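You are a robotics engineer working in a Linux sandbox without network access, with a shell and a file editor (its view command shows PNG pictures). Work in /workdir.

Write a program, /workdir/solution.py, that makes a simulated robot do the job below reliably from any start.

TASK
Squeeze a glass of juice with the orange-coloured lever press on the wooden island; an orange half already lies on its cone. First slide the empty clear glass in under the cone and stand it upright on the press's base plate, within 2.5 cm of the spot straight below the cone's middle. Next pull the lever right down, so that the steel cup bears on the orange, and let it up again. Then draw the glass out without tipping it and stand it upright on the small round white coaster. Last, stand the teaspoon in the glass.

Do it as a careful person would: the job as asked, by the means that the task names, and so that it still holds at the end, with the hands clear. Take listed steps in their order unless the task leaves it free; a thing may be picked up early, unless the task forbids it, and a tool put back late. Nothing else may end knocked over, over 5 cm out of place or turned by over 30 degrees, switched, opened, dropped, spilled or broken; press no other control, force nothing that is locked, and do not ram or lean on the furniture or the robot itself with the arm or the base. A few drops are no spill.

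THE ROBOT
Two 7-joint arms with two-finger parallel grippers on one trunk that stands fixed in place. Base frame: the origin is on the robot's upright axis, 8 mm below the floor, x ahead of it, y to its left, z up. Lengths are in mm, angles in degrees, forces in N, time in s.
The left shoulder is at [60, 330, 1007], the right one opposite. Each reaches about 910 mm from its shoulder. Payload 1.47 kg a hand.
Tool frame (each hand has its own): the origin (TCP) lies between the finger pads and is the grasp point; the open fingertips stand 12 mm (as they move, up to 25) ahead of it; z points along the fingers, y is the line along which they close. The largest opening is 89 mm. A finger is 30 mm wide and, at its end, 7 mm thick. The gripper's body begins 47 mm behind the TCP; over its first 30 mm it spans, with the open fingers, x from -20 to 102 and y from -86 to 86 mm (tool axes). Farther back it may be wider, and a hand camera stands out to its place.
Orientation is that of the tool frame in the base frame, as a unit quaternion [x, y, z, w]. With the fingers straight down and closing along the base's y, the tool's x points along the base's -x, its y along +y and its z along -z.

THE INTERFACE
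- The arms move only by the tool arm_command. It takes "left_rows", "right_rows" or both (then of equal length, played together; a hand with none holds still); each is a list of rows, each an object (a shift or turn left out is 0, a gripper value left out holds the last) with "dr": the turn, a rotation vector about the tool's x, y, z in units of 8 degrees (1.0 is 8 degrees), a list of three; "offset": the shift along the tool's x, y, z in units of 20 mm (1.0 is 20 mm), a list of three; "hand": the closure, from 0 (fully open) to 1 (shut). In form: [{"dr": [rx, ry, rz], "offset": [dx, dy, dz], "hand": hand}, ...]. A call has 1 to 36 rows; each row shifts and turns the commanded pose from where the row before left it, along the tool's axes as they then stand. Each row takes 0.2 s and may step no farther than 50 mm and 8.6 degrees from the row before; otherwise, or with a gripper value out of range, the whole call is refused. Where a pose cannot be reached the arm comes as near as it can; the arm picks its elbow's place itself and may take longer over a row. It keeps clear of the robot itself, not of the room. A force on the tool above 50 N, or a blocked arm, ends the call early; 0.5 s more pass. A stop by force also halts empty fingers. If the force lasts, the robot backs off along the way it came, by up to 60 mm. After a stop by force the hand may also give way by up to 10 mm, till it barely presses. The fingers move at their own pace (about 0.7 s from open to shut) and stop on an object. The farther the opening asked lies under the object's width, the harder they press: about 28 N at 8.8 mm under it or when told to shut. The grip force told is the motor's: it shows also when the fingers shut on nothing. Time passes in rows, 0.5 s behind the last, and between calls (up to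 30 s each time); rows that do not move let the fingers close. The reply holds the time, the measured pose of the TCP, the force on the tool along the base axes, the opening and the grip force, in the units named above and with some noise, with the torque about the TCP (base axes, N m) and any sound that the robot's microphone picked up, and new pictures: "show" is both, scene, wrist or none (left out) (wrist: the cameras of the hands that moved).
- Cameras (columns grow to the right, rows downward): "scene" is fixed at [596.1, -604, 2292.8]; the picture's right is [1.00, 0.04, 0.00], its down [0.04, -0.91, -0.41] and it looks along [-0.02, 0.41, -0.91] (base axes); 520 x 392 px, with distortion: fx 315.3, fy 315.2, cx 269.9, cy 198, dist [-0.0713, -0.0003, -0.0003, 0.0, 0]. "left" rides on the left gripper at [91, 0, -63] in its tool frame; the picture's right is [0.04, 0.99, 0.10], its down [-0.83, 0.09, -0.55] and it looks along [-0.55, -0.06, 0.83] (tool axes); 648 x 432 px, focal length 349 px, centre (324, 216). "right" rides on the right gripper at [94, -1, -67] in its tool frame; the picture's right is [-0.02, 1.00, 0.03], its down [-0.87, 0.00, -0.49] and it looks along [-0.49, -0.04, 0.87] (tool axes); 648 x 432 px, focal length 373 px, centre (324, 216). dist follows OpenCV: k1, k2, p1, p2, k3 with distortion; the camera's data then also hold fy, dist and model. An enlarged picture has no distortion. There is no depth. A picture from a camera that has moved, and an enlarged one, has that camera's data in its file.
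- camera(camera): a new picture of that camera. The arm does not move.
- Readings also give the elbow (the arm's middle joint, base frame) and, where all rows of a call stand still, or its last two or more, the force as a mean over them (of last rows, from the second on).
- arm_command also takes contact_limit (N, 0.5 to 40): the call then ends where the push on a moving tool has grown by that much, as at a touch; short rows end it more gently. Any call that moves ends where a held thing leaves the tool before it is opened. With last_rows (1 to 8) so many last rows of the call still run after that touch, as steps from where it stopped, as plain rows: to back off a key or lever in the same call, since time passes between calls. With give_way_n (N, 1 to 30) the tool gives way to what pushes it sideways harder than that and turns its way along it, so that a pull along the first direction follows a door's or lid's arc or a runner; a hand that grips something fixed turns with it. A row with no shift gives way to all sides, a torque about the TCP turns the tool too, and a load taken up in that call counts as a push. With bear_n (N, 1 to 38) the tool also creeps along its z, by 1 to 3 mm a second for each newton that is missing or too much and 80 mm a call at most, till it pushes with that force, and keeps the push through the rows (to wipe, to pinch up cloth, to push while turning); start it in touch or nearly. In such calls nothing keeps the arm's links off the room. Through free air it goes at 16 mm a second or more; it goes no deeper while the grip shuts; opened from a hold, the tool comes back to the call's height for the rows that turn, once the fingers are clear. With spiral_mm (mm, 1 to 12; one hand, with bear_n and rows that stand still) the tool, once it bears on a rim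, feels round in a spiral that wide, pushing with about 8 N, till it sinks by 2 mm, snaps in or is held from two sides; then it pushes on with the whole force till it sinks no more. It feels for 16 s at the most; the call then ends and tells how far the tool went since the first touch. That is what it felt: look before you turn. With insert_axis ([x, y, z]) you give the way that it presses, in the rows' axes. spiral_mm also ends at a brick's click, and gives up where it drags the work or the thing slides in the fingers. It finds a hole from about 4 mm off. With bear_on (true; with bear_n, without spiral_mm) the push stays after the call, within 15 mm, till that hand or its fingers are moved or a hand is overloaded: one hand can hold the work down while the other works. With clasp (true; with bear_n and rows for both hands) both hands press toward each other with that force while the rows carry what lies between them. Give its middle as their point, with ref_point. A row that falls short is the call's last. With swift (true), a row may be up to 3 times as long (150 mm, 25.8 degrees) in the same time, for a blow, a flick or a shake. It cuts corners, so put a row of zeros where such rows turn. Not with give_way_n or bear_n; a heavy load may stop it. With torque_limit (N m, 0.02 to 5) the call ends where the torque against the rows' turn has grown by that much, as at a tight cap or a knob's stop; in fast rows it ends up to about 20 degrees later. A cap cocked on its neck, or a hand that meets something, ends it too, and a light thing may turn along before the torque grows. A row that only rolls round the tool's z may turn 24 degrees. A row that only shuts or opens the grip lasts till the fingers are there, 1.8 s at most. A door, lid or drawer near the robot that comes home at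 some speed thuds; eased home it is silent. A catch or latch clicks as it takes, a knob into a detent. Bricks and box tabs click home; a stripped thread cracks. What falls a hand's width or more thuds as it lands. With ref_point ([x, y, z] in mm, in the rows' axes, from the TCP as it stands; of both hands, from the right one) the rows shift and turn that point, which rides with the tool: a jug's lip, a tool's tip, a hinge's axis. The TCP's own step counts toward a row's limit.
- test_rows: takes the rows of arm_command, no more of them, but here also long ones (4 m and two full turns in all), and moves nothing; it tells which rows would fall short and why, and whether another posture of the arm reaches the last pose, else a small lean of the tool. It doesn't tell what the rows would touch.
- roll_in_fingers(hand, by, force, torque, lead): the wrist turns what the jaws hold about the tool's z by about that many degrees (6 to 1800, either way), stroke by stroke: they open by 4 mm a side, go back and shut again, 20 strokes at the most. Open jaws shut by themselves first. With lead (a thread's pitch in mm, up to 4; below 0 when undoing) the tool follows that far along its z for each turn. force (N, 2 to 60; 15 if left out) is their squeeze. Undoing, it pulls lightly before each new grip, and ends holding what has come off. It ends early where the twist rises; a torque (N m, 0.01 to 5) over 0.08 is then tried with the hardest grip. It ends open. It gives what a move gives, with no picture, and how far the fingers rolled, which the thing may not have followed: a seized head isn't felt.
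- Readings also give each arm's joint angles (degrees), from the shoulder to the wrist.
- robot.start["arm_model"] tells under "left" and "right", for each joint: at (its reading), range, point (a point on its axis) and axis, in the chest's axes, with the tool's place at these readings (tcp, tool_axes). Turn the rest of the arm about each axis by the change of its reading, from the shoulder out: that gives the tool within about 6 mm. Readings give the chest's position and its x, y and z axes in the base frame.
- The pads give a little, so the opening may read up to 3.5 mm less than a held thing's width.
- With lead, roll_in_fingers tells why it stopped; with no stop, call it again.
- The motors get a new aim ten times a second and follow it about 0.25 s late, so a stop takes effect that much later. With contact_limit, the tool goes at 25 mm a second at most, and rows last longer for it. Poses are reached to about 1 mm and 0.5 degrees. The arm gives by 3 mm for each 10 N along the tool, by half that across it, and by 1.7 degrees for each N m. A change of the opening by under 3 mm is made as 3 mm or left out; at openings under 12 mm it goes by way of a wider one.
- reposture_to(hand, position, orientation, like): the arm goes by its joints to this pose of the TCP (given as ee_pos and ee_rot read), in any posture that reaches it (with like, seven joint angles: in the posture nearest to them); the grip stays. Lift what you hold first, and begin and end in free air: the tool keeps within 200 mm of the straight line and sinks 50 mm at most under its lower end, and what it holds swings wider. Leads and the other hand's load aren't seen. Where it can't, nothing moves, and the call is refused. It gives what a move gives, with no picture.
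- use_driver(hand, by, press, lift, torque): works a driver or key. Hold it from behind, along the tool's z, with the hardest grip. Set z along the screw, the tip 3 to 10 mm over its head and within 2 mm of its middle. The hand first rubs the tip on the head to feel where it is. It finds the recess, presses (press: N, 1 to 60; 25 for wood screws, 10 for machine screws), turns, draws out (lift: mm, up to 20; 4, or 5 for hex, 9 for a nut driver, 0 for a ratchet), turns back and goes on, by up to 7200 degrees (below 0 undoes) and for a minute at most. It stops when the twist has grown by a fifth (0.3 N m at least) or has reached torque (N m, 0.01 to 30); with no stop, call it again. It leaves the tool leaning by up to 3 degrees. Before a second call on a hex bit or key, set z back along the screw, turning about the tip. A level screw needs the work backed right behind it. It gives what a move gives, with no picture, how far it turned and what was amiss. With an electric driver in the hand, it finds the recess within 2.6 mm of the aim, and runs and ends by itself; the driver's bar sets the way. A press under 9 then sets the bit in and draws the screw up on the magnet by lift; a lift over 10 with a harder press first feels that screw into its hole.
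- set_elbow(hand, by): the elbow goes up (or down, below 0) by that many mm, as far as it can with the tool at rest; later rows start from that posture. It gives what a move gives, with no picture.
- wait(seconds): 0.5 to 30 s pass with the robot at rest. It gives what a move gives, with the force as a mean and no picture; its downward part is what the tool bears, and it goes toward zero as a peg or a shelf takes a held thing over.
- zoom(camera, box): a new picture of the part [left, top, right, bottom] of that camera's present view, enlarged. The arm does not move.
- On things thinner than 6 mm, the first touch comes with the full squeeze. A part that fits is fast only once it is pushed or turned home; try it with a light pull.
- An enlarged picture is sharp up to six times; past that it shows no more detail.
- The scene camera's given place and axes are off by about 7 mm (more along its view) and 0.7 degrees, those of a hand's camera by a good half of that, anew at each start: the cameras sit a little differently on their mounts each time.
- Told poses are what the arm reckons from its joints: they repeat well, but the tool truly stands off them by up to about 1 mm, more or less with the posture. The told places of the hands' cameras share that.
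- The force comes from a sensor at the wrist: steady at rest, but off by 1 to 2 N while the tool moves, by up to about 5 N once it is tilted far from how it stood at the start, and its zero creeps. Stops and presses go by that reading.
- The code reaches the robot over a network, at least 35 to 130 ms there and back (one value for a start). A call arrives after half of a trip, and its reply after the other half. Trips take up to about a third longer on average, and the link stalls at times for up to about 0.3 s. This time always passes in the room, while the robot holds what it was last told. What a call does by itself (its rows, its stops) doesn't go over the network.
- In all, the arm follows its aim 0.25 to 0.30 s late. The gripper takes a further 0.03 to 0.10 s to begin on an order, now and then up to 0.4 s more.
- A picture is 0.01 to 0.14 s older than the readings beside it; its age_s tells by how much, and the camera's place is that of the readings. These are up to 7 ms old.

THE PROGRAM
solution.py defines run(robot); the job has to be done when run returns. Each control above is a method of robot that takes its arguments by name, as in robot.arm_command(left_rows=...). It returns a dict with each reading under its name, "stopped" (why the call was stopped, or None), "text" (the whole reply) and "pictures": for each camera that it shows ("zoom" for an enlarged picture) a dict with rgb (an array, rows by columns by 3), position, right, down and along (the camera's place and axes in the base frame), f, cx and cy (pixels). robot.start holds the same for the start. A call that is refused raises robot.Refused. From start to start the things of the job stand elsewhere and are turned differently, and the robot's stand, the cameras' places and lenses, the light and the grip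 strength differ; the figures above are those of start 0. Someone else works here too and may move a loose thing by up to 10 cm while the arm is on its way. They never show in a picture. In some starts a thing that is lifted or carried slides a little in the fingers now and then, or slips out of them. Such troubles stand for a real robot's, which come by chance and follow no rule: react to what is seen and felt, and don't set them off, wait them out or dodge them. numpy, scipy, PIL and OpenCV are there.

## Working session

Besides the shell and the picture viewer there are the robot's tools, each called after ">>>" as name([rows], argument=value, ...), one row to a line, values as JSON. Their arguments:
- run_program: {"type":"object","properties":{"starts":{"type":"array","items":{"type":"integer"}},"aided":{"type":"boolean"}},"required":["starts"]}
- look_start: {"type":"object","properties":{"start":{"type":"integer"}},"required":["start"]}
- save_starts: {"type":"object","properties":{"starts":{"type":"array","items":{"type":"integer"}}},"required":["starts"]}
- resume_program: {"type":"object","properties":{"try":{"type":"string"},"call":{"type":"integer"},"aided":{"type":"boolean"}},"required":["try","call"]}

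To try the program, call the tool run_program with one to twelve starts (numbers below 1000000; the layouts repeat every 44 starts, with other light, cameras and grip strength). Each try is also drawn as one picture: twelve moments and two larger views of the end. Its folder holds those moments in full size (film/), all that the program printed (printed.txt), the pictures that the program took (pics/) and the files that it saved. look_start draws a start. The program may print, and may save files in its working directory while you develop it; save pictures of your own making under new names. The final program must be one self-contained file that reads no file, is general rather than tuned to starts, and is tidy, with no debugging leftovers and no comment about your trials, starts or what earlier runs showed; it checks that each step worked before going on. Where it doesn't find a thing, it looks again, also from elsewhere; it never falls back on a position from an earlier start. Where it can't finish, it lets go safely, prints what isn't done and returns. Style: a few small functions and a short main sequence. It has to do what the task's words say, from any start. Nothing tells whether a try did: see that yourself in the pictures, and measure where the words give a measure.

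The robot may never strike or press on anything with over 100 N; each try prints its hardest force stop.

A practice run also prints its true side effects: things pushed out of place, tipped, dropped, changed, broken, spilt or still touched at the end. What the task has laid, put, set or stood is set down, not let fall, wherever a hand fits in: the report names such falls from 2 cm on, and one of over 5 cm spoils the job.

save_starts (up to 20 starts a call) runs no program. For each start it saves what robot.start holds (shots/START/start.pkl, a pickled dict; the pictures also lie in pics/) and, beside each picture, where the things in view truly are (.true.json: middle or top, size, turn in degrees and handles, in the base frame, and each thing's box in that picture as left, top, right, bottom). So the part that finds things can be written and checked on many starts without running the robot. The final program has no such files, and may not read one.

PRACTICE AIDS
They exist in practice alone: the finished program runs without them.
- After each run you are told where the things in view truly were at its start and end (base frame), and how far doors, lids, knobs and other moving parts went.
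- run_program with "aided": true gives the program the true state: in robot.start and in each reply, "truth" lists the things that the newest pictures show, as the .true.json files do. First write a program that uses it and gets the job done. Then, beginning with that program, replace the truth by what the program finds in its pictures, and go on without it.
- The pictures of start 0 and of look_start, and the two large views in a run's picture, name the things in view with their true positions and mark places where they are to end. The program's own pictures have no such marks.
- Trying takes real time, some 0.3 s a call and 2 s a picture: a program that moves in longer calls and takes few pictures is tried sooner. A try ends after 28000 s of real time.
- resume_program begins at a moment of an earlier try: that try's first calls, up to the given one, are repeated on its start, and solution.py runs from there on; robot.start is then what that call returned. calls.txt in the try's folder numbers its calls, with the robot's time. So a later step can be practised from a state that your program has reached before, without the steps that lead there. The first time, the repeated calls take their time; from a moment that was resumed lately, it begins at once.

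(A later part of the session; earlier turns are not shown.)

```bash
cd /workdir && cat dev/p_head.py dev/p_job.py
```

```text
"""Squeeze a glass of juice with the lever press, stand it on the coaster and put the teaspoon in."""
from dataclasses import dataclass, replace
from functools import cached_property
from typing import Callable

import cv2
import numpy as np
from scipy import ndimage
from scipy.spatial.transform import Rotation

UP = np.array([0.0, 0.0, 1.0])
RNG = np.random.default_rng(0)

# The arm's links (mm), each in the frame of the joint before it.
UPPER_ARM = np.array([52.5, 0.0, 293.0])
FOREARM = np.array([-77.5, 0.0, 342.5])
WRIST = np.array([-76.0, 0.0, 246.7])
HALF_TURN = np.diag([-1.0, -1.0, 1.0])
# Balls (x, y, z, radius) that cover a shut finger with its knuckle, the rest of the hand, and the arm.
FINGER_BALLS = np.array([[0, 3, 6, 15], [0, 9, -20, 17], [0, 24, -40, 19]], float)
HAND_BALLS = np.array([[0, 46, -70, 19], [0, -46, -70, 19], [0, 26, -70, 26], [0, -26, -70, 26],
                       [0, 20, -112, 33], [0, -20, -112, 33], [90, 0, -83, 18], [55, 0, -110, 14],
                       [0, 0, -160, 39], [0, 0, -203, 38], [0, 0, -245, 38], [45, 0, -225, 40]], float)
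FOREARM_BALLS = np.array([[-77, 45, 342, 44], [-77, -45, 342, 44], [-77, 40, 270, 44], [-77, -40, 270, 44],
                          [-77, 0, 200, 55], [-77, 0, 130, 55], [-45, 0, 60, 75], [0, 0, 0, 85]], float)
UPPER_ARM_BALLS = np.array([[10, 0, 210, 60], [0, 0, 130, 65], [0, 0, 60, 75], [0, 0, 0, 80]], float)
MAST = ([-100.0, 0.0, 700.0], [-70.0, 0.0, 1550.0])
DECK_CORNER = np.array([175.0, 445.0, 735.0])
STRETCHED, PARK_SWING = 36.0, 105.0
OPEN, PINCH_OPENING, FINGER_TIP = 89.0, 36.0, 24.0
CAMERA_PLACE, CAMERA_DIP = np.array([90.0, 0.0, -65.0]), 30.0
# The silhouette of an open finger in its camera: lines (from, to, outward) in the tool's frame.
FINGER_EDGES = [([16.3, 51, -1], [16.3, 51, 7], [0, 1, 0]), ([16.3, 50, 9], [16.3, 47, 9], [0, 0, 1.4]),
                ([11.3, 44.4, 10], [-8.7, 44.4, 10], [0, -1, 0.5]), ([-14, 44.4, 2], [-14, 44.4, -11], [0, -1, 0])]

# The press, in its own frame: origin on the table below the cone, x along the lever's axle, y to the back.
PLATE_HALF, PLATE_MIDDLE, PLATE_CORNER, PLATE_TOP = np.array([85.0, 125.0]), np.array([0.0, 20.0]), 35.0, 18.0
PIVOT = np.array([32.0, 110.0, 355.0])
LEVER_LENGTH, LEVER_REST, LEVER_FREE, LEVER_TRAVEL = 240.0, 8.4, 68.0, 85.0
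LEVER_PUSH, PRESS_HEIGHT = 38.0, 610.0

GLASS_WIDTHS, LEVER_WIDTHS, SPOON_WIDTHS = (50, 74), (20, 36), (4, 20)
USUAL_TABLE_HEIGHT, CLUTTER_HEIGHT = 900.0, 125.0
MAP_RADIUS, MAP_PITCH = 1300.0, 5.0
# What a picture tells of a place on the table; of two verdicts the greater one holds.
OUTSIDE, HIDDEN, TAKEN, FREE = range(4)
MOVED = 135.0
TOO_NEAR = 100.0
ATTEMPTS = 24
COASTER_TOP = 5.5
GLASS_RADIUS, GLASS_HEIGHT, GLASS_FLOOR, JUICE_LEVEL = 31.3, 86.0, 8.0, 26.0
# The glass is held this far above its foot and ahead of the TCP, and carried just clear of the plate.
GRIP_HEIGHT, GRIP_AHEAD, CARRY_HEIGHT = 58.0, 4.0, PLATE_TOP + 9.0


class Trouble(Exception):
    """A step could not be done."""



# ---------------------------------------------------------------- the job

def calibrate_hand_cameras(cell):
    for arm in cell.arms:
        first, picture = Picture.of(cell.robot.start["pictures"][arm.name]), cell.hand_picture(arm)
        error, contrast = camera_error(replace(picture, rgb=np.maximum(first.rgb, picture.rgb)), arm.pose)
        note("camera", arm.name, error, "%.2f" % contrast)  #DEV
        if contrast > 0.15:
            arm.camera_error += error


def look_at_blind_spot(cell):
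    """See with a hand's camera what stands where the scene camera can't see the table."""
    picture, on_wood = cell.go_and_look(cell.blind_spot, 430.0), cell.open_table(cell.blind_spot, 450, 20.0, 15)
    cell.second_looks.append(cell.judge(picture, on_wood) if picture else np.full(cell.clutter.shape, OUTSIDE))
    if picture: draw_map(cell, cell.second_looks[-1], cell.second_looks[-1] == TAKEN, picture)  #DEV


def touch_table(cell):
    """Find the table's height with the fingertips."""
    calibrate_hand_cameras(cell)
    shoulder = cell.shoulder_near(cell.coaster)
    wish = shoulder + max(400, 80 - cell.depth(shoulder)) * cell.edge[:3, 0]
    move = begin(cell, map(touch_motion, cell.free_spots(wish, 110, 3) + cell.free_spots(wish, 60)), "touch the table")
    arm = move.arm
    arm.open_to(PINCH_OPENING)
    touched = arm.move(move.pose("near"), step=5, contact_limit=4) or arm.lower(60)
    height = arm.pose[2, 3] - FINGER_TIP
    note("table", height, arm.force)  #DEV
    move.go("above")
    if not touched or abs(height - USUAL_TABLE_HEIGHT) > 20:
        cell.not_table.append(arm.pose[:3, 3])
        raise Trouble("the fingers don't find the table")
    cell.press[2, 3] = cell.glass[2] = cell.table = height
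    cell.measured.add("table")


def measure(cell, kind, near, heading=None):
    """Measure a thing's place with a hand's camera, and correct the scene camera round there by it."""
    afar = cell.from_scene(kind, near, heading=heading)
    close = cell.from_hand(kind, near, heading=heading)
    if not close:
        raise Trouble(f"the hand's camera doesn't see the {kind.name}")
    again = afar and cell.from_scene(kind, afar.place, heading=heading, trust=1.5)
    if again and apart(again.place, afar.place) > 5:
        raise Trouble(f"the {kind.name} has been moved")
    if again:
        cell.scene_errors[kind.name] = close.place, cell.scene_error(near) + close.place - afar.place
        note("measured", kind.name, close.place, "scene error", cell.scene_errors[kind.name][1])  #DEV
    cell.measured.add(kind.name)
    return close


def measure_press(cell):
    cell.place_press(measure(cell, PRESS, cell.press[:3, 3], heading_of(cell.press[:3, 0])))
    note("press", cell.press[:3, 3], heading_of(cell.press[:3, 0]).round(1))  #DEV


def measure_coaster(cell):
    cell.coaster = measure(cell, COASTER, at_height(cell.coaster, cell.table)).place + COASTER.top


def see_glass(cell, arm):
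    """Find the glass anew with a hand's camera or from the scene; returns how far off it was."""
    picture, before = cell.hand_picture(arm), cell.glass
    found = best_sighting(picture, GLASS, before, MOVED, trust=2.0)
    if found and cell.ground(found.place)[2] != before[2]:
        found = best_sighting(picture, GLASS, cell.ground(found.place), 60.0)
    found = found or cell.from_scene(GLASS, before)
    cell.glass = cell.ground(found.place) if found else None
    if not found:
        raise Trouble("the glass is not where it was")
    return apart(cell.glass, before)


def see_spoon(cell, arm):
    """Find the spoon anew with a hand's camera or from the scene; returns how far off it was."""
    picture, before = cell.hand_picture(arm), cell.spoon
    in_view = max(picture.shows(placed(before, SPOON.outline)).mean(), 0.4)
    found = (best_sighting(picture, SPOON, before[:3, 3], MOVED, heading_of(before[:3, 0]), trust=2.5 / in_view)
             or cell.from_scene(SPOON, before[:3, 3]))
    if not found:
        raise Trouble("the spoon is not where it was")
    cell.place_spoon(found)
    return SPOON.shift(before, cell.spoon)


def close_in(move, see, *legs):
    """Go up to a thing by these legs, looking after each, until it is just where the hand expects it."""
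    def stays(leg):
        move.adjust(leg)
        move.arm.open_to(move.legs[leg][1].get("opening", OPEN))
        move.go(leg, step=20)
        return see(move.cell, move.arm) < 6

    see(move.cell, move.arm)
    if not any(all(map(stays, legs)) for _ in range(4)):
        raise Trouble("the thing to take doesn't stay in its place")


def carry_along(move, leg):
    """Carry the glass along a leg. Where its foot catches, it has slid down in the fingers: go on higher up."""
    arm = move.arm
    move.trail.append(shifted(arm.aim, up=-move.lift))
    while arm.move(shifted(move.pose(leg), up=move.lift), step=5, swing=2, contact_limit=4):
        if not arm.holds(*GLASS_WIDTHS) or move.lift > 15:
            raise Trouble("the glass didn't get through")
        if apart(arm.pose[:3, 3], move.pose(leg)[:3, 3]) < 8:
            break
        move.lift += 6
        arm.go(shifted(between(arm.aim, move.trail[-1], 6.0)[0], up=6))
    note("  ", leg, arm.pose[:3, 3], "w", arm.opening, "F", arm.force, "lift", move.lift)  #DEV


def carry_glass(cell, goal, watch_goal):
    """Carry the glass to goal(); where no arm reaches both places, put it down between the arms."""
    between_arms = [lambda spot=spot: spot for spot in cell.free_spots(cell.edge[:3, 3] + 130 * cell.edge[:3, 0], 60)]
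    move = begin(cell, [glass_motion(cell, place) for place in [goal] + between_arms], "carry the glass")
    arm = move.arm
    close_in(move, see_glass, "near", "close")
    move.go("take", step=12)
    try:
        arm.grip(*GLASS_WIDTHS)
        move.go("lifted", step=8)
        move.trail.clear()
        carry_along(move, "out")
        carry_along(move, "via")
        for _ in range(2):
            watch_goal()
            move.adjust("entry", settled=1)
            carry_along(move, "entry")
        carry_along(move, "over")
    except Trouble:
        if arm.holds(*GLASS_WIDTHS):
            arm.move(*(shifted(pose, up=move.lift) for pose in move.trail[::-1]), step=5, swing=2, contact_limit=8)
        raise
    finally:
        set_glass_down(cell, arm)


def set_glass_down(cell, arm):
    """Lower the glass until it stands, let go, draw back and see where it is."""
    cell.glass = cell.ground(shifted(arm.pose, GRIP_AHEAD)[:3, 3])
    if arm.holds(*GLASS_WIDTHS):
        arm.lower(arm.pose[2, 3] - cell.glass[2] - GRIP_HEIGHT + 15)
        note("   down", bool(arm.readings["stopped"]), arm.pose[2, 3] - cell.glass[2] - GRIP_HEIGHT, arm.force)  #DEV
    arm.open_to(OPEN)
    arm.move(shifted(arm.aim, -75, 3), shifted(arm.aim, -130, 60), step=20)
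    if "truth" in cell.robot.start: note("TRUE", cell.robot.camera(camera=arm.name).get("truth"))  #DEV
    see_glass(cell, arm)


def put_glass_under_cone(cell):
    carry_glass(cell, lambda: cell.spot, cell.watch_press)


def put_glass_on_coaster(cell):
    carry_glass(cell, lambda: cell.coaster, cell.watch_coaster)


def lever_arc(move, *angles):
    """The hand's poses on the lever when that is pulled by these angles."""
    return [move.cell.press @ lever_frame(angle) @ lever_hold(move.choice, angle)[0] for angle in angles]


def pulled(move):
    """The angle by which the hand has pulled the lever."""
    _, y, z = placed(np.linalg.inv(move.cell.press @ lever_frame(0)), [move.arm.pose[:3, 3]])[0]
    return np.degrees(np.arctan2(-y, z))


def bear_down(move):
    """Push the lever on in small steps until it resists hard; returns whether it got right down under load."""
    arm, push, down = move.arm, 0.0, False
    arm.rest()
    idle, angle = arm.force, LEVER_FREE + 2
    while push < LEVER_PUSH and angle < LEVER_TRAVEL + 16:
        angle += 1.5 if push < 22 else 0.6
        stop = arm.move(*lever_arc(move, angle), step=3)
        arm.rest()
        push = (arm.force - idle) @ (move.cell.press @ lever_frame(angle))[:3, 1]
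        down |= pulled(move) > LEVER_TRAVEL - 4 and push > 10
        note("   lever", angle, "%.1f" % pulled(move), "push %.1f" % push, arm.force - idle, arm.opening)  #DEV
        if stop or norm(arm.force) > LEVER_PUSH + 5 or pulled(move) > LEVER_TRAVEL + 1:
            break
    arm.rest(1.5)
    return down


def squeeze(cell):
    """Pull the lever right down on the orange and lead it up again."""
    move = begin(cell, [lever_motion(cell)], "work the lever")
    arm = move.arm
    cell.watch_press()
    move.adjust("standoff")
    move.go("standoff", "take", step=15)
    try:
        arm.grip(*LEVER_WIDTHS)
        arm.go(*lever_arc(move, *np.linspace(0, LEVER_FREE, 18)), step=15, swing=5)
        cell.squeezed = bear_down(move)
    finally:
        arm.move(*lever_arc(move, *np.linspace(max(pulled(move), 0), 0, 22)), step=15, swing=5)
        note("   up", pulled(move), arm.force)  #DEV
        arm.open_to(OPEN)
        move.go("clear", step=20)
    if not cell.squeezed:
        cell.measured.discard("press")
        raise Trouble("the lever didn't go right down")


def pinch_spoon(move):
    """Feel the table on both sides of the spoon's handle and pinch the handle just above it."""
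    arm, opening = move.arm, move.legs["take"][1]["opening"]
    close_in(move, see_spoon, "near")
    low = shifted(move.pose("take"), shortfall(opening))
    arm.go(shifted(low, up=9), step=5, contact_limit=3)
    arm.lower(17)
    note("   touch", arm.pose[2, 3] - low[2, 3], arm.force)  #DEV
    arm.go(shifted(arm.aim, -shortfall(opening), 0.8))
    arm.grip(*SPOON_WIDTHS)
    move.trail.clear()


def lay_spoon_down(move, leg):
    """Lay the spoon, if it is still held, where this leg has it, and lift the hand off the table."""
    arm = move.arm
    if arm.holds(*SPOON_WIDTHS):
        arm.move(*move.trail[:0:-1], shifted(move.pose(leg), up=12), step=15, swing=5)
        arm.lower(15)
    arm.open_to(PINCH_OPENING)
    if arm.pose[2, 3] < move.cell.table + 90:
        arm.move(shifted(arm.aim, up=20), shifted(arm.aim, -40, 50), step=20)


def fetch_spoon(cell):
    """Lay the spoon in the open, well within reach of the arm nearer to the glass, or else of the one nearer to it."""
    middle = cell.spoon[:3, 3]
    wishes = [s + (middle - s) * 480 / apart(middle, s) for s in map(cell.shoulder_near, (cell.glass, middle))]
    spots = [spot for wish in wishes for room in (105, 55) for spot in cell.free_spots(wish, room, 3)]
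    motions = [fetch_motion(cell, spot, opening) for spot in spots for opening in (60.0, PINCH_OPENING)]
    move = begin(cell, motions, "reach the spoon")
    try:
        pinch_spoon(move)
        move.go("raised", "via", "over", step=12)
    except Trouble:
        lay_spoon_down(move, "take")
        raise
    move.trail.clear()
    lay_spoon_down(move, "leave")
    cell.spoon = move.pose("leave") @ np.linalg.inv(move.pose("take")) @ cell.spoon


def bring_spoon(cell, move):
    """Bring the held spoon over the glass and lower it until it stands on the glass's floor."""
    arm = move.arm
    move.go("raised", step=15, swing=5)
    for leg in ("via", "over"):
        move.go(leg, step=15, swing=5)
        found = cell.from_scene(GLASS, cell.glass)
        if found and apart(found.place, cell.glass) > 12:
            raise Trouble("the glass has been moved")
    move.trail.append(arm.aim)
    stands = arm.lower(117) and arm.pose[2, 3] < move.pose("leave")[2, 3] + 40
    note("   in", stands, arm.pose[2, 3] - move.pose("leave")[2, 3], arm.force, arm.opening)  #DEV
    if not stands or not arm.holds(*SPOON_WIDTHS):
        raise Trouble("the spoon didn't reach the glass's floor")


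def put_spoon_in_glass(cell):
    move = plan(cell, spoon_motion(cell))
    if not move:
        return fetch_spoon(cell)
    move.arm.go(*move.way, step=48)
    try:
        pinch_spoon(move)
        cell.spoon_taken = True
        bring_spoon(cell, move)
    except Trouble:
        lay_spoon_down(move, "take")
        raise
    move.arm.open_to(30)
    cell.spoon_in_glass = True
    move.go("back", "clear", step=15)


def remaining(cell):
    """The steps that are still to do, each with the words for it."""
    def glass_at(place):
        return cell.glass is not None and apart(cell.glass, place) < 17

    if "table" not in cell.measured:
        if cell.blind_spot is not None and len(cell.second_looks) < 3:
            yield look_at_blind_spot, "looking round the table"
        yield touch_table, "feeling the table's height"
    if not cell.squeezed:
        if "press" not in cell.measured:
            yield measure_press, "measuring the press's place"
        if cell.press is None or not glass_at(cell.spot):
            yield put_glass_under_cone, "standing the glass under the cone"
        yield squeeze, "squeezing the orange"
    if "coaster" not in cell.measured:
        yield measure_coaster, "measuring the coaster's place"
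    if not cell.squeezed or not glass_at(cell.coaster):
        yield put_glass_on_coaster, "standing the glass on the coaster"
    if not cell.spoon_in_glass:
        yield put_spoon_in_glass, "standing the spoon in the glass"


def run(robot):
    cell, troubles = Cell(robot), []
    for _ in range(ATTEMPTS):
        try:
            cell.survey()
            step, _ = next(remaining(cell), (None, None))
            if step is None:
                print("The job is done.")
                return
            if _N[0] > 20: break  #DEV
            note("STEP", step.__name__, robot.wait(seconds=0.5)["time_s"])  #DEV
            step(cell)
        except (Trouble, robot.Refused) as trouble:
            print("Trouble:", trouble)
            note("TROUBLE", trouble)  #DEV
            troubles.append(str(trouble))
            if len(troubles) > 6 or "nowhere" in troubles[-1]: break  #DEV
            if troubles.count(troubles[-1]) > 3:
                break
    cell.park()
    print("Not done:", ", ".join(words for _, words in remaining(cell)))
```

```bash
cd /workdir && ls runs/028_start71 runs/028_start71/pics | head -100; grep -n "" runs/028_start71/calls.txt | tail -70 | cut -c1-160
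```

```text
runs/028_start71:
calls.txt
film
film.png
log.txt
map1.png
map10.png
map11.png
map12.png
map13.png
map2.png
map3.png
map4.png
map5.png
map6.png
map7.png
map8.png
map9.png
pics
printed.txt
solution.py

runs/028_start71/pics:
000_left.json
000_left.png
000_right.json
000_right.png
000_scene.json
000_scene.png
001_zoom.json
001_zoom.png
002_zoom.json
002_zoom.png
003_zoom.json
003_zoom.png
007_scene.json
007_scene.png
008_zoom.json
008_zoom.png
009_zoom.json
009_zoom.png
010_zoom.json
010_zoom.png
011_zoom.json
011_zoom.png
012_zoom.json
012_zoom.png
013_zoom.json
013_zoom.png
014_zoom.json
014_zoom.png
015_zoom.json
015_zoom.png
016_zoom.json
016_zoom.png
017_zoom.json
017_zoom.png
018_zoom.json
018_zoom.png
019_zoom.json
019_zoom.png
020_zoom.json
020_zoom.png
021_zoom.json
021_zoom.png
022_zoom.json
022_zoom.png
024_zoom.json
024_zoom.png
025_zoom.json
025_zoom.png
026_zoom.json
026_zoom.png
028_zoom.json
028_zoom.png
029_zoom.json
029_zoom.png
033_left.json
033_left.png
036_scene.json
036_scene.png
037_zoom.json
037_zoom.png
038_zoom.json
038_zoom.png
039_zoom.json
039_zoom.png
040_zoom.json
040_zoom.png
042_left.json
042_left.png
043_right.json
043_right.png
055_scene.json
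055_scene.png
056_zoom.json
056_zoom.png
057_zoom.json
057_zoom.png
058_zoom.json
225:225 392.8 s wait
226:226 404.8 s arm_command
227:227 404.9 s camera
228:228 407.6 s arm_command
229:229 409.0 s arm_command
230:230 409.1 s camera
231:231 411.0 s arm_command
232:232 412.6 s arm_command
233:233 413.5 s arm_command
234:234 415.0 s arm_command
235:235 416.5 s arm_command
236:236 418.5 s arm_command
237:237 420.0 s arm_command
238:238 428.4 s arm_command
239:239 430.3 s arm_command
240:240 430.4 s camera
241:241 430.5 s zoom
242:242 431.6 s zoom
243:243 432.0 s zoom
244:244 432.2 s zoom
245:245 434.5 s wait
246:246 445.4 s arm_command
247:247 445.5 s camera
248:248 448.4 s arm_command
249:249 450.0 s arm_command
250:250 450.2 s camera
251:251 452.0 s arm_command
252:252 453.7 s arm_command
253:253 454.6 s arm_command
254:254 456.3 s arm_command
255:255 457.3 s arm_command
256:256 461.2 s arm_command
257:257 462.7 s arm_command
258:258 463.6 s arm_command
259:259 465.7 s arm_command
260:260 467.0 s arm_command
261:261 469.7 s arm_command
262:262 472.2 s arm_command
263:263 479.7 s arm_command
264:264 479.9 s camera
265:265 480.0 s zoom
266:266 481.1 s zoom
267:267 481.5 s zoom
268:268 481.7 s zoom
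269:269 484.0 s wait
270:270 491.3 s arm_command
271:271 491.4 s camera
272:272 493.6 s arm_command
273:273 495.1 s arm_command
274:274 495.2 s camera
275:275 497.4 s arm_command
276:276 499.5 s arm_command
277:277 500.4 s arm_command
278:278 501.9 s arm_command
279:279 503.8 s arm_command
280:280 506.7 s arm_command
281:281 506.8 s zoom
282:282 509.5 s arm_command
283:283 509.6 s zoom
284:284 516.5 s arm_command
285:285 517.8 s arm_command
286:286 519.7 s arm_command
287:287 521.2 s arm_command
288:288 522.6 s arm_command
289:289 530.1 s arm_command
290:290 530.2 s camera
291:291 530.3 s zoom
292:292 531.5 s zoom
293:293 531.8 s zoom
294:294 532.0 s zoom
```

```bash
cd /workdir && cat dev/p_motion.py dev/p_arm.py; ls runs/028_start71/pics | grep -E "^2[23]"; ls runs/028_start73/pics | grep -E "right.png"
```

```text
# ---------------------------------------------------------------- motions

def over_the_edge(cell, *poses):
    """A cost for carrying something near or beyond the table's edge."""
    return sum(np.clip(1 - cell.depth(pose[..., :3, 3]) / 60, 0, 2) ** 2 for pose in poses)


def view_motion(cell, target, distance, heading=None):
    """Look down on a target with a hand's camera, past the press."""
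    def motion(arm, u):
        toward = (heading_of(target - arm.shoulder) if heading is None else heading) + 110 * u[:, 0]
        dip = 48 + 14 * u[:, 1]
        axes, eye = pointing(toward, dip - CAMERA_DIP), target - distance * pointing(toward, dip)[..., 2]
        blocked = np.clip(1 - sight_gap(cell, target, eye) / 120, 0, 1)
        return {"view": (pose_of(eye - axes @ CAMERA_PLACE, axes), {"margin": 20.0})}, u[:, 1] ** 2 + 4 * blocked
    return motion


def park_motion(arm, u):
    return {"parked": (np.tile(arm.tool(arm.parked), (len(u), 1, 1)), {})}, 0.0


def touch_motion(spot):
    """Come straight down on a spot with the fingertips."""
    def motion(arm, u):
        touch = pose_of(spot + FINGER_TIP * UP, pointing(180 * u[:, 0], 90.0))
        return {"above": (shifted(touch, up=100), {}), "near": (shifted(touch, up=35), {}), "touch": (touch, {})}, 0.0
    return motion


def glass_motion(cell, goal):
    """Take the glass from the side, carry it level and low to goal(), set it down and draw back."""
    def grip(foot, heading):
        return shifted(pose_of(foot + GRIP_HEIGHT * UP, pointing(heading, 3.0)), -GRIP_AHEAD)

    def carried(foot, heading):
        return grip(at_height(foot, cell.table + CARRY_HEIGHT), heading)

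    def motion(arm, u):
        source, target = cell.glass, goal()
        first = heading_of(source - arm.shoulder) + 110 * u[:, 0]
        last = heading_of(target - arm.shoulder) + 110 * u[:, 1]
        from_cone, to_cone = apart(source, cell.spot) < 80, apart(target, cell.spot) < 80
        target = target - 5.0 * to_cone * pointing(last, 0.0)[..., 2]
        take, lifted = grip(source, first), carried(source, first)
        leave, over = grip(target, last), carried(target, last)
        out, entry = shifted(lifted, -80.0 * from_cone), shifted(over, -80.0 * to_cone)
        via = carried((out + entry)[:, :2, 3] / 2 + 170 * u[:, 2:4] ** 3, (first + last) / 2 + 30 * u[:, 4] ** 3)
        free, holding = {"skip": ["glass"]}, {"skip": ["glass"], "opening": 64.0, "load": 36.0}
        return {"standoff": (shifted(take, -130, 60), {}), "near": (shifted(take, -80, 5), {}),
                "close": (shifted(take, -48), free), "take": (take, free), "lifted": (lifted, holding),
                "out": (out, holding), "via": (via, holding), "entry": (entry, holding), "over": (over, holding),
                "leave": (leave, free), "back": (shifted(leave, -75, 3), free),
                "clear": (shifted(leave, -130, 60), free)}, over_the_edge(cell, out, via, entry)
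    return motion


def lever_hold(u, angle):
    """The tool's pose in the lever's frame. While the lever goes lightly, the hand may swivel on the round grip."""
    swivel = min(angle / LEVER_FREE, 1.0) * u[:, 4:6] ** 3
    around, rise = 90 + 130 * u[:, 0] + 100 * swivel[:, 0], np.clip(15 + 45 * u[:, 1] + 90 * swivel[:, 1], -30, 75)
    return pose_of((205 + 20 * u[:, 2:3]) * UP, pointing(around, -rise) @ turn(2, 180.0 * (u[:, 3] > 0.5)))


def lever_motion(cell):
    """Take the lever by its grip, lead it right down and up again, and draw back."""
    def motion(arm, u):
        angles, holding = np.linspace(0, LEVER_TRAVEL, 6), {"skip": ["lever"], "opening": 30.0}
        holds = np.array([lever_hold(u, angle) for angle in angles])
        arc = list(cell.press @ lever_frame(angles)[:, None] @ holds)
        gap = to_rod(placed(holds, HAND_BALLS[:, :3]), 0 * UP, LEVER_LENGTH * UP) - HAND_BALLS[:, 3] - 13
        by_friction, slant = 1 - holds[-1, :, 1, 1] ** 2, holds[[0, -1], :, 2, 2]
        cost = 6 * by_friction + (slant ** 2).sum(axis=0) + 4 * norm(u[:, 4:6] ** 3) + 0.6 * (u[:, 2] - 0.8) ** 2
        legs = {"standoff": (shifted(arc[0], -90), {}), "take": (arc[0], {"skip": ["lever"]}),
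                **{i: (pose, holding) for i, pose in enumerate(arc[1:] + arc[-2::-1])},
                "clear": (shifted(arc[0], -90), {"skip": ["lever"]})}
        return legs, np.where(gap.min(axis=(0, 2)) > 4, cost, np.inf)
    return motion


def pinch(tilt, flip):
    """The tool's pose in the frame of a point on the table, when the tilted fingertips pinch there."""
    axes = turn(1, 180.0 + tilt)
    corner = np.stack([-11.5 * np.clip(tilt / 12.0, -1, 1), 0 * tilt, FINGER_TIP - 3.5 + 0 * tilt], axis=-1)
    position = -rotated(axes, corner)
    position[..., 2] = 3.5 + 11.5 * np.abs(axes[..., 2, 0]) - (FINGER_TIP - 3.5) * axes[..., 2, 2]
    return pose_of(position, axes @ turn(2, 180.0 * flip))


def bumps(cell, hold, *poses):
    """An infinite cost where the spoon, held like this, meets something on the way through these poses."""
    way = np.array([pose for a, b in zip(poses, poses[1:]) for pose in between(a, b, 60.0, 25.0)])
    swept = placed(way @ np.linalg.inv(hold), [[-55, 0, 0], [0, 0, 0], [55, 0, 0]])
    return np.where(room_distance(cell, swept).min(axis=(0, 2)) < 10, np.inf, 0)


def spoon_motion(cell):
    """Pinch the end of the spoon's handle, turn the bowl down, lower it into the glass and draw back."""
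    def motion(arm, u):
        tilt, lean, half = 12 * u[:, 0] ** 3, 18 * u[:, 2], cell.spoon_length / 2
        hold = pose_of([half - 13.0, 0, 0], np.eye(3)) @ pinch(tilt, u[:, 1] > 0)
        take, axes = cell.spoon @ hold, turn(2, 180 * u[:, 3]) @ turn(1, lean - 90.0)
        tip = cell.glass + GLASS_FLOOR * UP - at_height(40 * axes[..., 0] + 4 * axes[..., 2], 0.0)
        leave = pose_of(tip + half * axes[..., 0], axes) @ hold
        raised, over = shifted(take, up=110 + 45 * u[:, 7]), shifted(leave, up=105)
        spin = Rotation.from_matrix(transposed(raised[:, :3, :3]) @ over[:, :3, :3]).as_rotvec()
        midway = raised[:, :3, :3] @ Rotation.from_rotvec(spin / 2).as_matrix()
        via = pose_of(at_height((raised + over)[:, :2, 3] / 2 + 100 * u[:, 4:6] ** 3, over[:, 2, 3]),
                      turn(2, 90 * u[:, 6] ** 3) @ midway)
        narrow, holding = {"opening": PINCH_OPENING}, {"opening": 12.0}
        inside = {"opening": 30.0, "skip": ["glass"]}
        legs = {"above": (shifted(take, up=90), {}), "near": (shifted(take, up=35), narrow),
                "take": (take, narrow), "raised": (raised, narrow), "via": (via, holding), "over": (over, holding),
                "leave": (leave, inside), "back": (shifted(leave, -80, 25), inside),
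                "clear": (shifted(leave, -110, 70), inside)}
        cost = (tilt / 8) ** 2 + (lean / 25) ** 2 + 0.2 * u[:, 7] + over_the_edge(cell, via)
        return legs, cost + bumps(cell, hold, raised, via, over)
    return motion


def fetch_motion(cell, spot, opening):
    """Pinch the spoon's handle with a leaning hand, whose pads turn it into line, and lay it down on a spot."""
    def motion(arm, u):
        tilt, skew, along = 58 * u[:, 0], (1.5 * opening - 28) * u[:, 2], 18 + 30 * u[:, 3:4]
        hold, narrow = pose_of(along * [1, 0, 0], turn(2, skew)) @ pinch(tilt, u[:, 1] > 0), {"opening": opening}
        take, leave = cell.spoon @ hold, pose_of(spot, cell.spoon[:3, :3] @ turn(2, 60 * u[:, 4] ** 3)) @ hold
        raised, over = shifted(take, up=18), shifted(leave, up=18)
        via = pose_of((raised + over)[:, :3, 3] / 2 + at_height(170 * u[:, 5:7] ** 3, 0.0), raised[:, :3, :3])
        legs = {"above": (shifted(take, -70, 30), {}), "near": (shifted(take, up=25), narrow),
                "take": (take, narrow), "raised": (raised, narrow), "via": (via, narrow), "over": (over, narrow),
                "leave": (leave, narrow), "clear": (shifted(leave, -40, 60), narrow)}
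        cost = (tilt / 45) ** 2 + (skew / 15) ** 2 + u[:, 3] ** 2 + over_the_edge(cell, via)
        return legs, cost + bumps(cell, hold, raised, via, over)
    return motion

# ---------------------------------------------------------------- the arms

def shortfall(opening):
    """How much less far the fingers reach at this opening than at the pinch's, as they swing on their knuckles."""
    return np.interp(opening, [PINCH_OPENING, 50, 60, 75, OPEN], [0, 1.6, 3.5, 7.2, 12])


class Arm:
    """One arm: its readings, its commands and its kinematics (joint angles in degrees, many at once)."""

    def __init__(self, robot, name, readings):
        self.robot, self.name, self.readings = robot, name, readings
        model = readings["arm_model"][name]
        self.shoulder = np.add(readings["chest position"], model["point"][0])
        self.limits = np.array(model["range"]).T
        self.signs = np.where(np.arange(7) % 2, 1.0, np.sign(model["axis"][0][2]))
        self.aim, self.camera_error = self.pose, np.zeros(3)
        self.parked = self.joints
        self.parked[0] += PARK_SWING * np.sign(self.shoulder[1])

    @property
    def joints(self):
        return self.signs * self.readings[self.name + "_joint angles"]

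    @property
    def pose(self):
        axes = Rotation.from_quat(self.readings[self.name + "_ee_rot"]).as_matrix()
        return pose_of(self.readings[self.name + "_ee_pos"], axes)

    @property
    def opening(self):
        return self.readings[self.name + "_width"]

    @property
    def force(self):
        return np.array(self.readings[self.name + "_force"])

    def send(self, rows, **options):
        """Play rows; returns why they ended early, or None."""
        reply = self.robot.arm_command(**{self.name + "_rows": rows}, **options)
        self.readings.update(reply)
        _x = [l for l in reply["text"].split("\n") if l and not l.startswith(("left_", "right_", "chest", "time", "left joints", "right joints", "stops so far"))]  #DEV
        if _x or reply["stopped"]: note("      >", reply["time_s"], [l.replace("the commanded pose now lies on the row's line, as far along as the tool got", "") for l in _x])  #DEV
        return reply["stopped"] or ("out of reach" if "out of reach" in reply["text"] else None)

    def move(self, *goals, step=35.0, swing=8.0, **options):
        """Go straight from pose to pose, in rows of this size; returns why the arm stopped early, or None."""
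        path = [self.aim]
        for goal in goals:
            path += between(path[-1], goal, step, swing)
        for first in range(0, len(path) - 1, 36):
            part = np.array(path[first:first + 37])
            changes = np.linalg.inv(part[:-1]) @ part[1:]
            spins = Rotation.from_matrix(changes[:, :3, :3]).as_rotvec(degrees=True)
            stop = self.send([{"offset": (change[:3, 3] / 20).tolist(), "dr": (spin / 8).tolist()}
                              for change, spin in zip(changes, spins)], **options)
            self.aim = part[-1]
            if stop:
                turned = np.abs(self.aim - self.pose)[:3, :3].max() > 0.015
                self.aim = self.pose if turned else pose_of(self.pose[:3, 3], self.aim[:3, :3])
                return stop
        return None

    def go(self, *goals, **options):
        stop = self.move(*goals, **options)
        if stop:
            raise Trouble(f"the {self.name} arm stopped: {stop}")

    def lower(self, distance):
        """Go down gently, by this much at most; returns whether something was touched."""
        return bool(self.move(shifted(self.aim, up=-distance), step=2 if distance < 80 else 4, contact_limit=3))

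    def open_to(self, width):
        if abs(self.opening - width) > 3:
            self.send([{"hand": float(1 - width / OPEN)}, {}])

    def holds(self, least, most):
        return least < self.opening < most and self.readings[self.name + "_finger_force"] > 8

    def grip(self, least, most):
        """Shut the fingers on something of a width between these two."""
        self.open_to(0)
        note("   grip", self.opening, self.readings[self.name + "_finger_force"], self.force)  #DEV
        if not self.holds(least, most):
            raise Trouble(f"the {self.name} hand got no proper grip")

    def rest(self, seconds=0.5):
        self.readings.update(self.robot.wait(seconds=seconds))

    def links(self, joints):
        """The axes of the seven links, and the elbow, the wrist and the tool's pose."""
        axes = [turn(2, joints[..., 0])]
        for i in range(1, 7):
            axes.append(axes[-1] @ turn(2 - i % 2, joints[..., i]))
        elbow = self.shoulder + axes[2] @ UPPER_ARM
        wrist = elbow + axes[3] @ FOREARM
        return axes, elbow, wrist, pose_of(wrist + axes[5] @ WRIST, axes[6] @ HALF_TURN)

    def tool(self, joints):
        return self.links(joints)[3]

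    def balls(self, joints, opening=OPEN):
        """Centres and radii of the balls that cover the arm: fingers, hand, forearm, upper arm."""
        axes, elbow, _, tool = self.links(joints)
        finger = FINGER_BALLS + [0, opening / 2, -shortfall(opening), 0]
        fingers = np.stack([finger, finger * [1, -1, 1, 1]], axis=1).reshape(-1, 4)
        parts = [(tool, fingers), (tool, HAND_BALLS), (pose_of(elbow, axes[3]), FOREARM_BALLS),
                 (pose_of(self.shoulder, axes[2]), UPPER_ARM_BALLS)]
        return (np.concatenate([placed(frame, balls[:, :3]) for frame, balls in parts], axis=-2),
                np.concatenate([balls[:, 3] for _, balls in parts]))

    def spans(self, poses):
        """Whether the arm is long enough for these poses."""
        x, y, z = rotated(transposed(poses[:, :3, :3]), poses[:, :3, 3] - self.shoulder).T
        return np.hypot(np.hypot(x, y) + WRIST[0], z - WRIST[2]) < norm(UPPER_ARM) + norm(FOREARM)

    def any_posture(self, poses):
        """For each pose one of the postures that reach it, picked by chance; NaN where the pick fails."""
        count = len(poses)
        q7 = RNG.uniform(*self.limits[:, 6], count)
        hand = poses[:, :3, :3] @ HALF_TURN @ turn(2, -q7)
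        reach = poses[:, :3, 3] - self.shoulder - hand @ WRIST
        upper, fore = norm(UPPER_ARM), norm(FOREARM)
        with np.errstate(invalid="ignore"):
            bend = np.arccos((norm(reach) ** 2 - upper ** 2 - fore ** 2) / (2 * upper * fore))
            q4 = np.degrees(bend + np.arcsin(UPPER_ARM[0] / upper) - np.arcsin(FOREARM[0] / fore))
            in_fore, in_hand = turn(1, -q4) @ UPPER_ARM + FOREARM, rotated(transposed(hand), reach)
            flex = np.arccos(in_fore[:, 2] / np.hypot(in_hand[:, 0], in_hand[:, 2]))
        q6 = np.degrees(RNG.choice([-1, 1], count) * flex - np.arctan2(in_hand[:, 0], in_hand[:, 2]))
        q5 = heading_of(in_fore) - heading_of(rotated(turn(1, q6), in_hand))
        top = hand @ turn(1, -q6) @ turn(2, -q5) @ turn(1, -q4)
        side = RNG.choice([-1, 1], (count, 1))
        q1, q3 = heading_of(side * top[:, :, 2]), heading_of(side * top[:, 2] * [-1, 1, 1])
        q2 = side[:, 0] * np.degrees(np.arccos(np.clip(top[:, 2, 2], -1, 1)))
        return (np.stack([q1, q2, q3, q4, q5, q6, q7], axis=1) + 180) % 360 - 180

    def stepped(self, joints, poses):
        """The postures after a short step to these poses, made with the least joint motion, as the arm does."""
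        axes, elbow, wrist, tool = self.links(joints)
        tip = tool[:, :3, 3]
        spins = np.stack([axes[i][:, :, 2 - i % 2] for i in range(7)], axis=1)
        levers = np.stack([tip - p for p in [self.shoulder] * 3 + [elbow, wrist, wrist, tip]], axis=1)
        effect = np.concatenate([np.cross(spins, levers) / 1000, spins], axis=2)
        twist = 0.5 * np.cross(transposed(tool[:, :3, :3]), transposed(poses[:, :3, :3])).sum(axis=1)
        error = np.concatenate([(poses[:, :3, 3] - tip) / 1000, twist], axis=1)[..., None]
        step = effect @ np.linalg.solve(transposed(effect) @ effect + 1e-6 * np.eye(6), error)
        return joints + np.degrees(step[..., 0])

221_scene.json
221_scene.png
222_zoom.json
222_zoom.png
223_zoom.json
223_zoom.png
224_zoom.json
224_zoom.png
225_zoom.json
225_zoom.png
228_right.json
228_right.png
230_right.json
230_right.png
232_right.json
232_right.png
239_zoom.json
239_zoom.png
000_right.png
046_right.png
066_right.png
078_right.png
080_right.png
082_right.png
100_right.png
190_right.png
201_right.png
203_right.png
206_right.png
224_right.png
233_right.png
237_right.png
255_right.png
258_right.png
281_right.png
284_right.png
```

```bash
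cd /workdir && ls runs/028_start71/pics | grep -E "left.png"; grep -n "camera" runs/028_start73/calls.txt | tail -12; cat mont.py
```

```text
000_left.png
033_left.png
042_left.png
076_left.png
078_left.png
080_left.png
083_left.png
101_left.png
197_left.png
199_left.png
202_left.png
219_left.png
257_left.png
260_left.png
278_left.png
281_left.png
180:180 291.5 s camera
196:196 335.3 s camera
198:198 340.6 s camera
205:205 355.3 s camera
208:208 358.6 s camera
218:218 379.8 s camera
225:225 393.2 s camera
228:228 397.0 s camera
242:242 422.9 s camera
249:249 434.7 s camera
252:252 438.2 s camera
268:268 471.9 s camera
import sys
from PIL import Image
# mont.py out cols scale files...
out,cols,sc=sys.argv[1],int(sys.argv[2]),float(sys.argv[3])
ims=[Image.open(f).convert('RGB') for f in sys.argv[4:]]
ims=[i.resize((int(i.width*sc),int(i.height*sc)),Image.LANCZOS) for i in ims]
w=max(i.width for i in ims);h=max(i.height for i in ims)
W=Image.new('RGB',(w*cols,h*((len(ims)+cols-1)//cols)))
for k,i in enumerate(ims): W.paste(i,(w*(k%cols),h*(k//cols)))
W.save(out)
```

```bash
cd /workdir && python3 mont.py pics/m_grip.png 2 1.0 runs/028_start71/pics/257_left.png runs/028_start71/pics/260_left.png runs/028_start73/pics/233_right.png runs/028_start73/pics/237_right.png
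```

```text
(no output)
```

View /workdir/pics/m_grip.png

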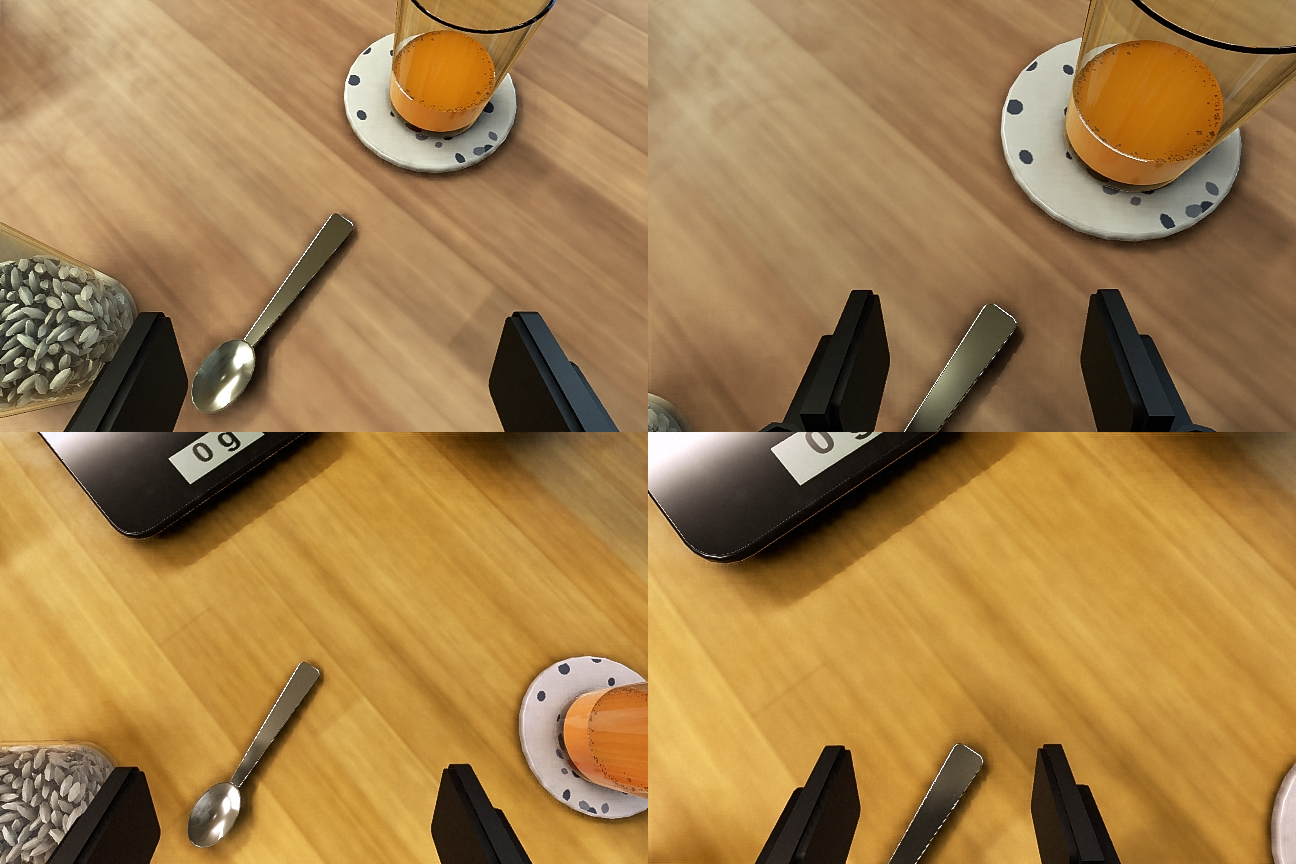

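```bash
cd /workdir && for s in 72 74; do echo "=== $s"; grep -n -B8 -A12 "TROUBLE" runs/028_start$s/log.txt | cut -c1-150; done; echo; grep -n -B8 -A8 "TROUBLE" runs/024_start62/log.txt | cut -c1-150
```

```text
=== 72
145-      see spoon hand [ 446.6 -121.8  892.3] off [-0.  -3.3] h -35.9 size 1.067 score 1.03
146-   near [ 487.7 -150.7  951.8] w 35.6 F [-0.7  0.5  0.2]
147-      see spoon hand [ 446.5 -121.2  892.3] off [-0.1  0.6] h -36.1 size 1.062 score 1.03
148-      > 346.8 ['stopped in row 7 (left hand): the force on the tool changed by as much as was asked; ']
149-   touch 1.4 [-0.7  0.3  0.4]
150-   grip 14.0 27.3 [-0.4  0.3  0.1]
151-   raised [ 487.6 -150.6  983.7] w 14.0 F [-0.5  0.4 -0.7]
152-      > 353.1 ['stopped in row 10 (left hand): the held thing left the tool; the commanded pose is now the measured one']
153:TROUBLE the left arm stopped: stopped in row 10 (left hand): the held thing left the tool; the commanded pose is now the measured one
154-park left 1.0 [-34. -16.  -8.  -5.  12.  20. -27.]
155-      see press scene [648.4 424.  892.3] off [0.5 8.6] h -2.5 size 1.005 score 0.43
156-      see glass scene [725.7 -40.4 897.8] off [-0.1  0.2] h 0.0 size 1.023 score 0.58
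157-      see coaster scene [727.6 -41.6 892.3] off [ 0.  -0.1] h 0.0 size 1.023 score 0.60
158-      see spoon scene [ 524.1 -125.7  892.3] off [77.6 -4.6] h -61.8 size 1.023 score 0.62
159-STEP put_spoon_in_glass 367.4
160-plan spoon_motion right 1.6 400 [0.02, -0.71, 0.59, -0.15, 0.69, -0.49]
161-      see spoon hand [ 527.7 -125.2  892.3] off [3.6 0.5] h -61.5 size 0.989 score 0.40
162-   near [ 548.3 -166.   947.7] w 36.4 F [0.2 0.  0.3]
163-      see spoon hand [ 527.3 -126.5  892.3] off [-0.4 -1.3] h -62.4 size 0.994 score 0.34
164-      > 382.5 ['stopped in row 6 (right hand): the force on the tool changed by as much as was asked; ']
165-   touch -0.0 [-0.1 -0.1  1. ]
=== 74
147-plan spoon_motion right 1.9 400 [0.11, 0.33, 0.16, 0.41, -0.69, -0.1]
148-      see spoon hand [ 659.1 -193.7  909.3] off [-1.1 -0.6] h 75.7 size 0.997 score 0.80
149-   near [ 671.  -148.3  969.1] w 36.0 F [ 0.  -0.3  0.1]
150-      see spoon hand [ 659.3 -193.5  909.3] off [0.2 0.1] h 75.8 size 1.008 score 0.80
151-      > 365.4 ['stopped in row 8 (right hand): the force on the tool changed by as much as was asked; ']
152-   touch 0.1 [-0.1 -0.3  0.5]
153-   grip 13.2 27.7 [ 0.2 -0.2  0.4]
154-      > 369.1 ['stopped in row 5 (right hand): the held thing left the tool; the commanded pose is now the measured one']
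155:TROUBLE the right arm stopped: stopped in row 5 (right hand): the held thing left the tool; the commanded pose is now the measured one
156-park right 0.8 [ 1. -1.  0. -0. -1.  1.  1.]
157-      see press scene [718.7 186.5 909.3] off [-0.1 -0. ] h -6.5 size 0.990 score 0.49
158-      see glass scene [ 662.8 -366.1  914.8] off [-0.1 -0. ] h 0.0 size 1.021 score 0.70
159-      see coaster scene [ 666.5 -370.1  909.3] off [ 0.1 -0. ] h 0.0 size 1.021 score 0.54
160-      see spoon scene [ 656.  -184.4  909.3] off [-3.3  9.1] h 65.0 size 0.973 score 0.58
161-STEP put_spoon_in_glass 384.2
162-plan spoon_motion right 2.1 400 [0.06, 0.09, -0.45, 0.36, 0.07, 0.66]
163-      see spoon hand [ 655.2 -185.2  909.3] off [-0.9 -0.8] h 65.0 size 1.000 score 0.84
164-   near [ 674.4 -142.9  968.3] w 35.6 F [ 0.1 -0.2  0.2]
165-      see spoon hand [ 655.3 -185.6  909.3] off [ 0.2 -0.3] h 65.2 size 1.013 score 0.71
166-      > 400.7 ['stopped in row 8 (right hand): the force on the tool changed by as much as was asked; ']
167-   touch 0.2 [-0.1 -0.3  0.9]

142-plan spoon_motion right 2.6 400 [0.81, 0.84, -0.65, 0.35, -0.83, 0.5]
143-      see spoon hand [ 780.7 -318.5  902.3] off [2.8 3.2] h 163.3 size 1.000 score 0.95
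144-   near [ 739.  -306.6  962.8] w 35.6 F [-0.7 -0.1  0.5]
145-      see spoon hand [ 780.8 -318.4  902.3] off [0.1 0.1] h 162.7 size 0.998 score 0.96
146-      > 361.3 ['stopped in row 7 (right hand): the force on the tool changed by as much as was asked; ']
147-   touch 0.3 [-0.9 -0.3  0.9]
148-      > 363.8 ['stopped in row 1 (right hand): the held thing left the tool; the commanded pose is now the measured one']
149-   grip 0.0 22.4 [-0.9 -0.4  1.8]
150:TROUBLE the right hand got no proper grip
151-park right 0.6 [-7.  2.  2.  0.  2. -1. -4.]
152-      see press scene [721.4 234.1 902.3] off [-1.4  2.3] h -42.8 size 0.980 score 0.48
153-      see glass scene [ 595.8 -394.1  907.8] off [-0.2 -0.1] h 0.0 size 0.975 score 0.31
154-      see coaster scene [ 598.3 -394.5  902.3] off [-0.  0.] h 0.0 size 1.000 score 0.74
155-      see spoon scene [ 788.4 -293.8  902.3] off [ 7.6 24.7] h 164.6 size 0.985 score 0.87
156-STEP put_spoon_in_glass 379.6
157-plan spoon_motion right 3.5 400 [0.83, 0.72, -0.77, 0.28, 0.59, 0.2]
158-      see spoon hand [ 791.5 -290.3  902.3] off [3.1 3.5] h 164.9 size 0.998 score 0.92
159-   near [ 750.  -279.2  966.3] w 36.0 F [-0.6 -0.1  0.4]
160-      see spoon hand [ 790.8 -290.   902.3] off [-0.8  0.3] h 164.3 size 0.994 score 0.89
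161-      > 396.1 ['stopped in row 8 (right hand): the force on the tool changed by as much as was asked; ']
162-   touch 0.3 [-0.7 -0.1  1. ]
163-   grip 13.3 28.1 [0.1 0.2 1.5]
164-      > 399.8 ['stopped in row 3 (right hand): the held thing left the tool; the commanded pose is now the measured one']
165:TROUBLE the right arm stopped: stopped in row 3 (right hand): the held thing left the tool; the commanded pose is now the measured one
166-park right 1.8 [14. -6. -3. -1. -6.  4.  9.]
167-      see press scene [721.4 234.3 902.3] off [-1.4  2.5] h -43.0 size 0.981 score 0.48
168-      see glass scene [ 595.8 -394.1  907.8] off [ 0.1 -0. ] h 0.0 size 0.976 score 0.33
169-      see coaster scene [ 598.3 -394.5  902.3] off [-0.  0.] h 0.0 size 1.000 score 0.74
170-      see spoon scene [ 791.  -288.9  902.3] off [0.3 1.1] h 164.8 size 0.981 score 0.82
171-STEP put_spoon_in_glass 417.6
172-plan spoon_motion right 3.6 400 [0.85, 0.87, -0.33, 0.18, -0.87, -0.69]
173-      see spoon hand [ 793.8 -285.5  902.3] off [2.8 3.4] h 165.3 size 1.010 score 0.88
```

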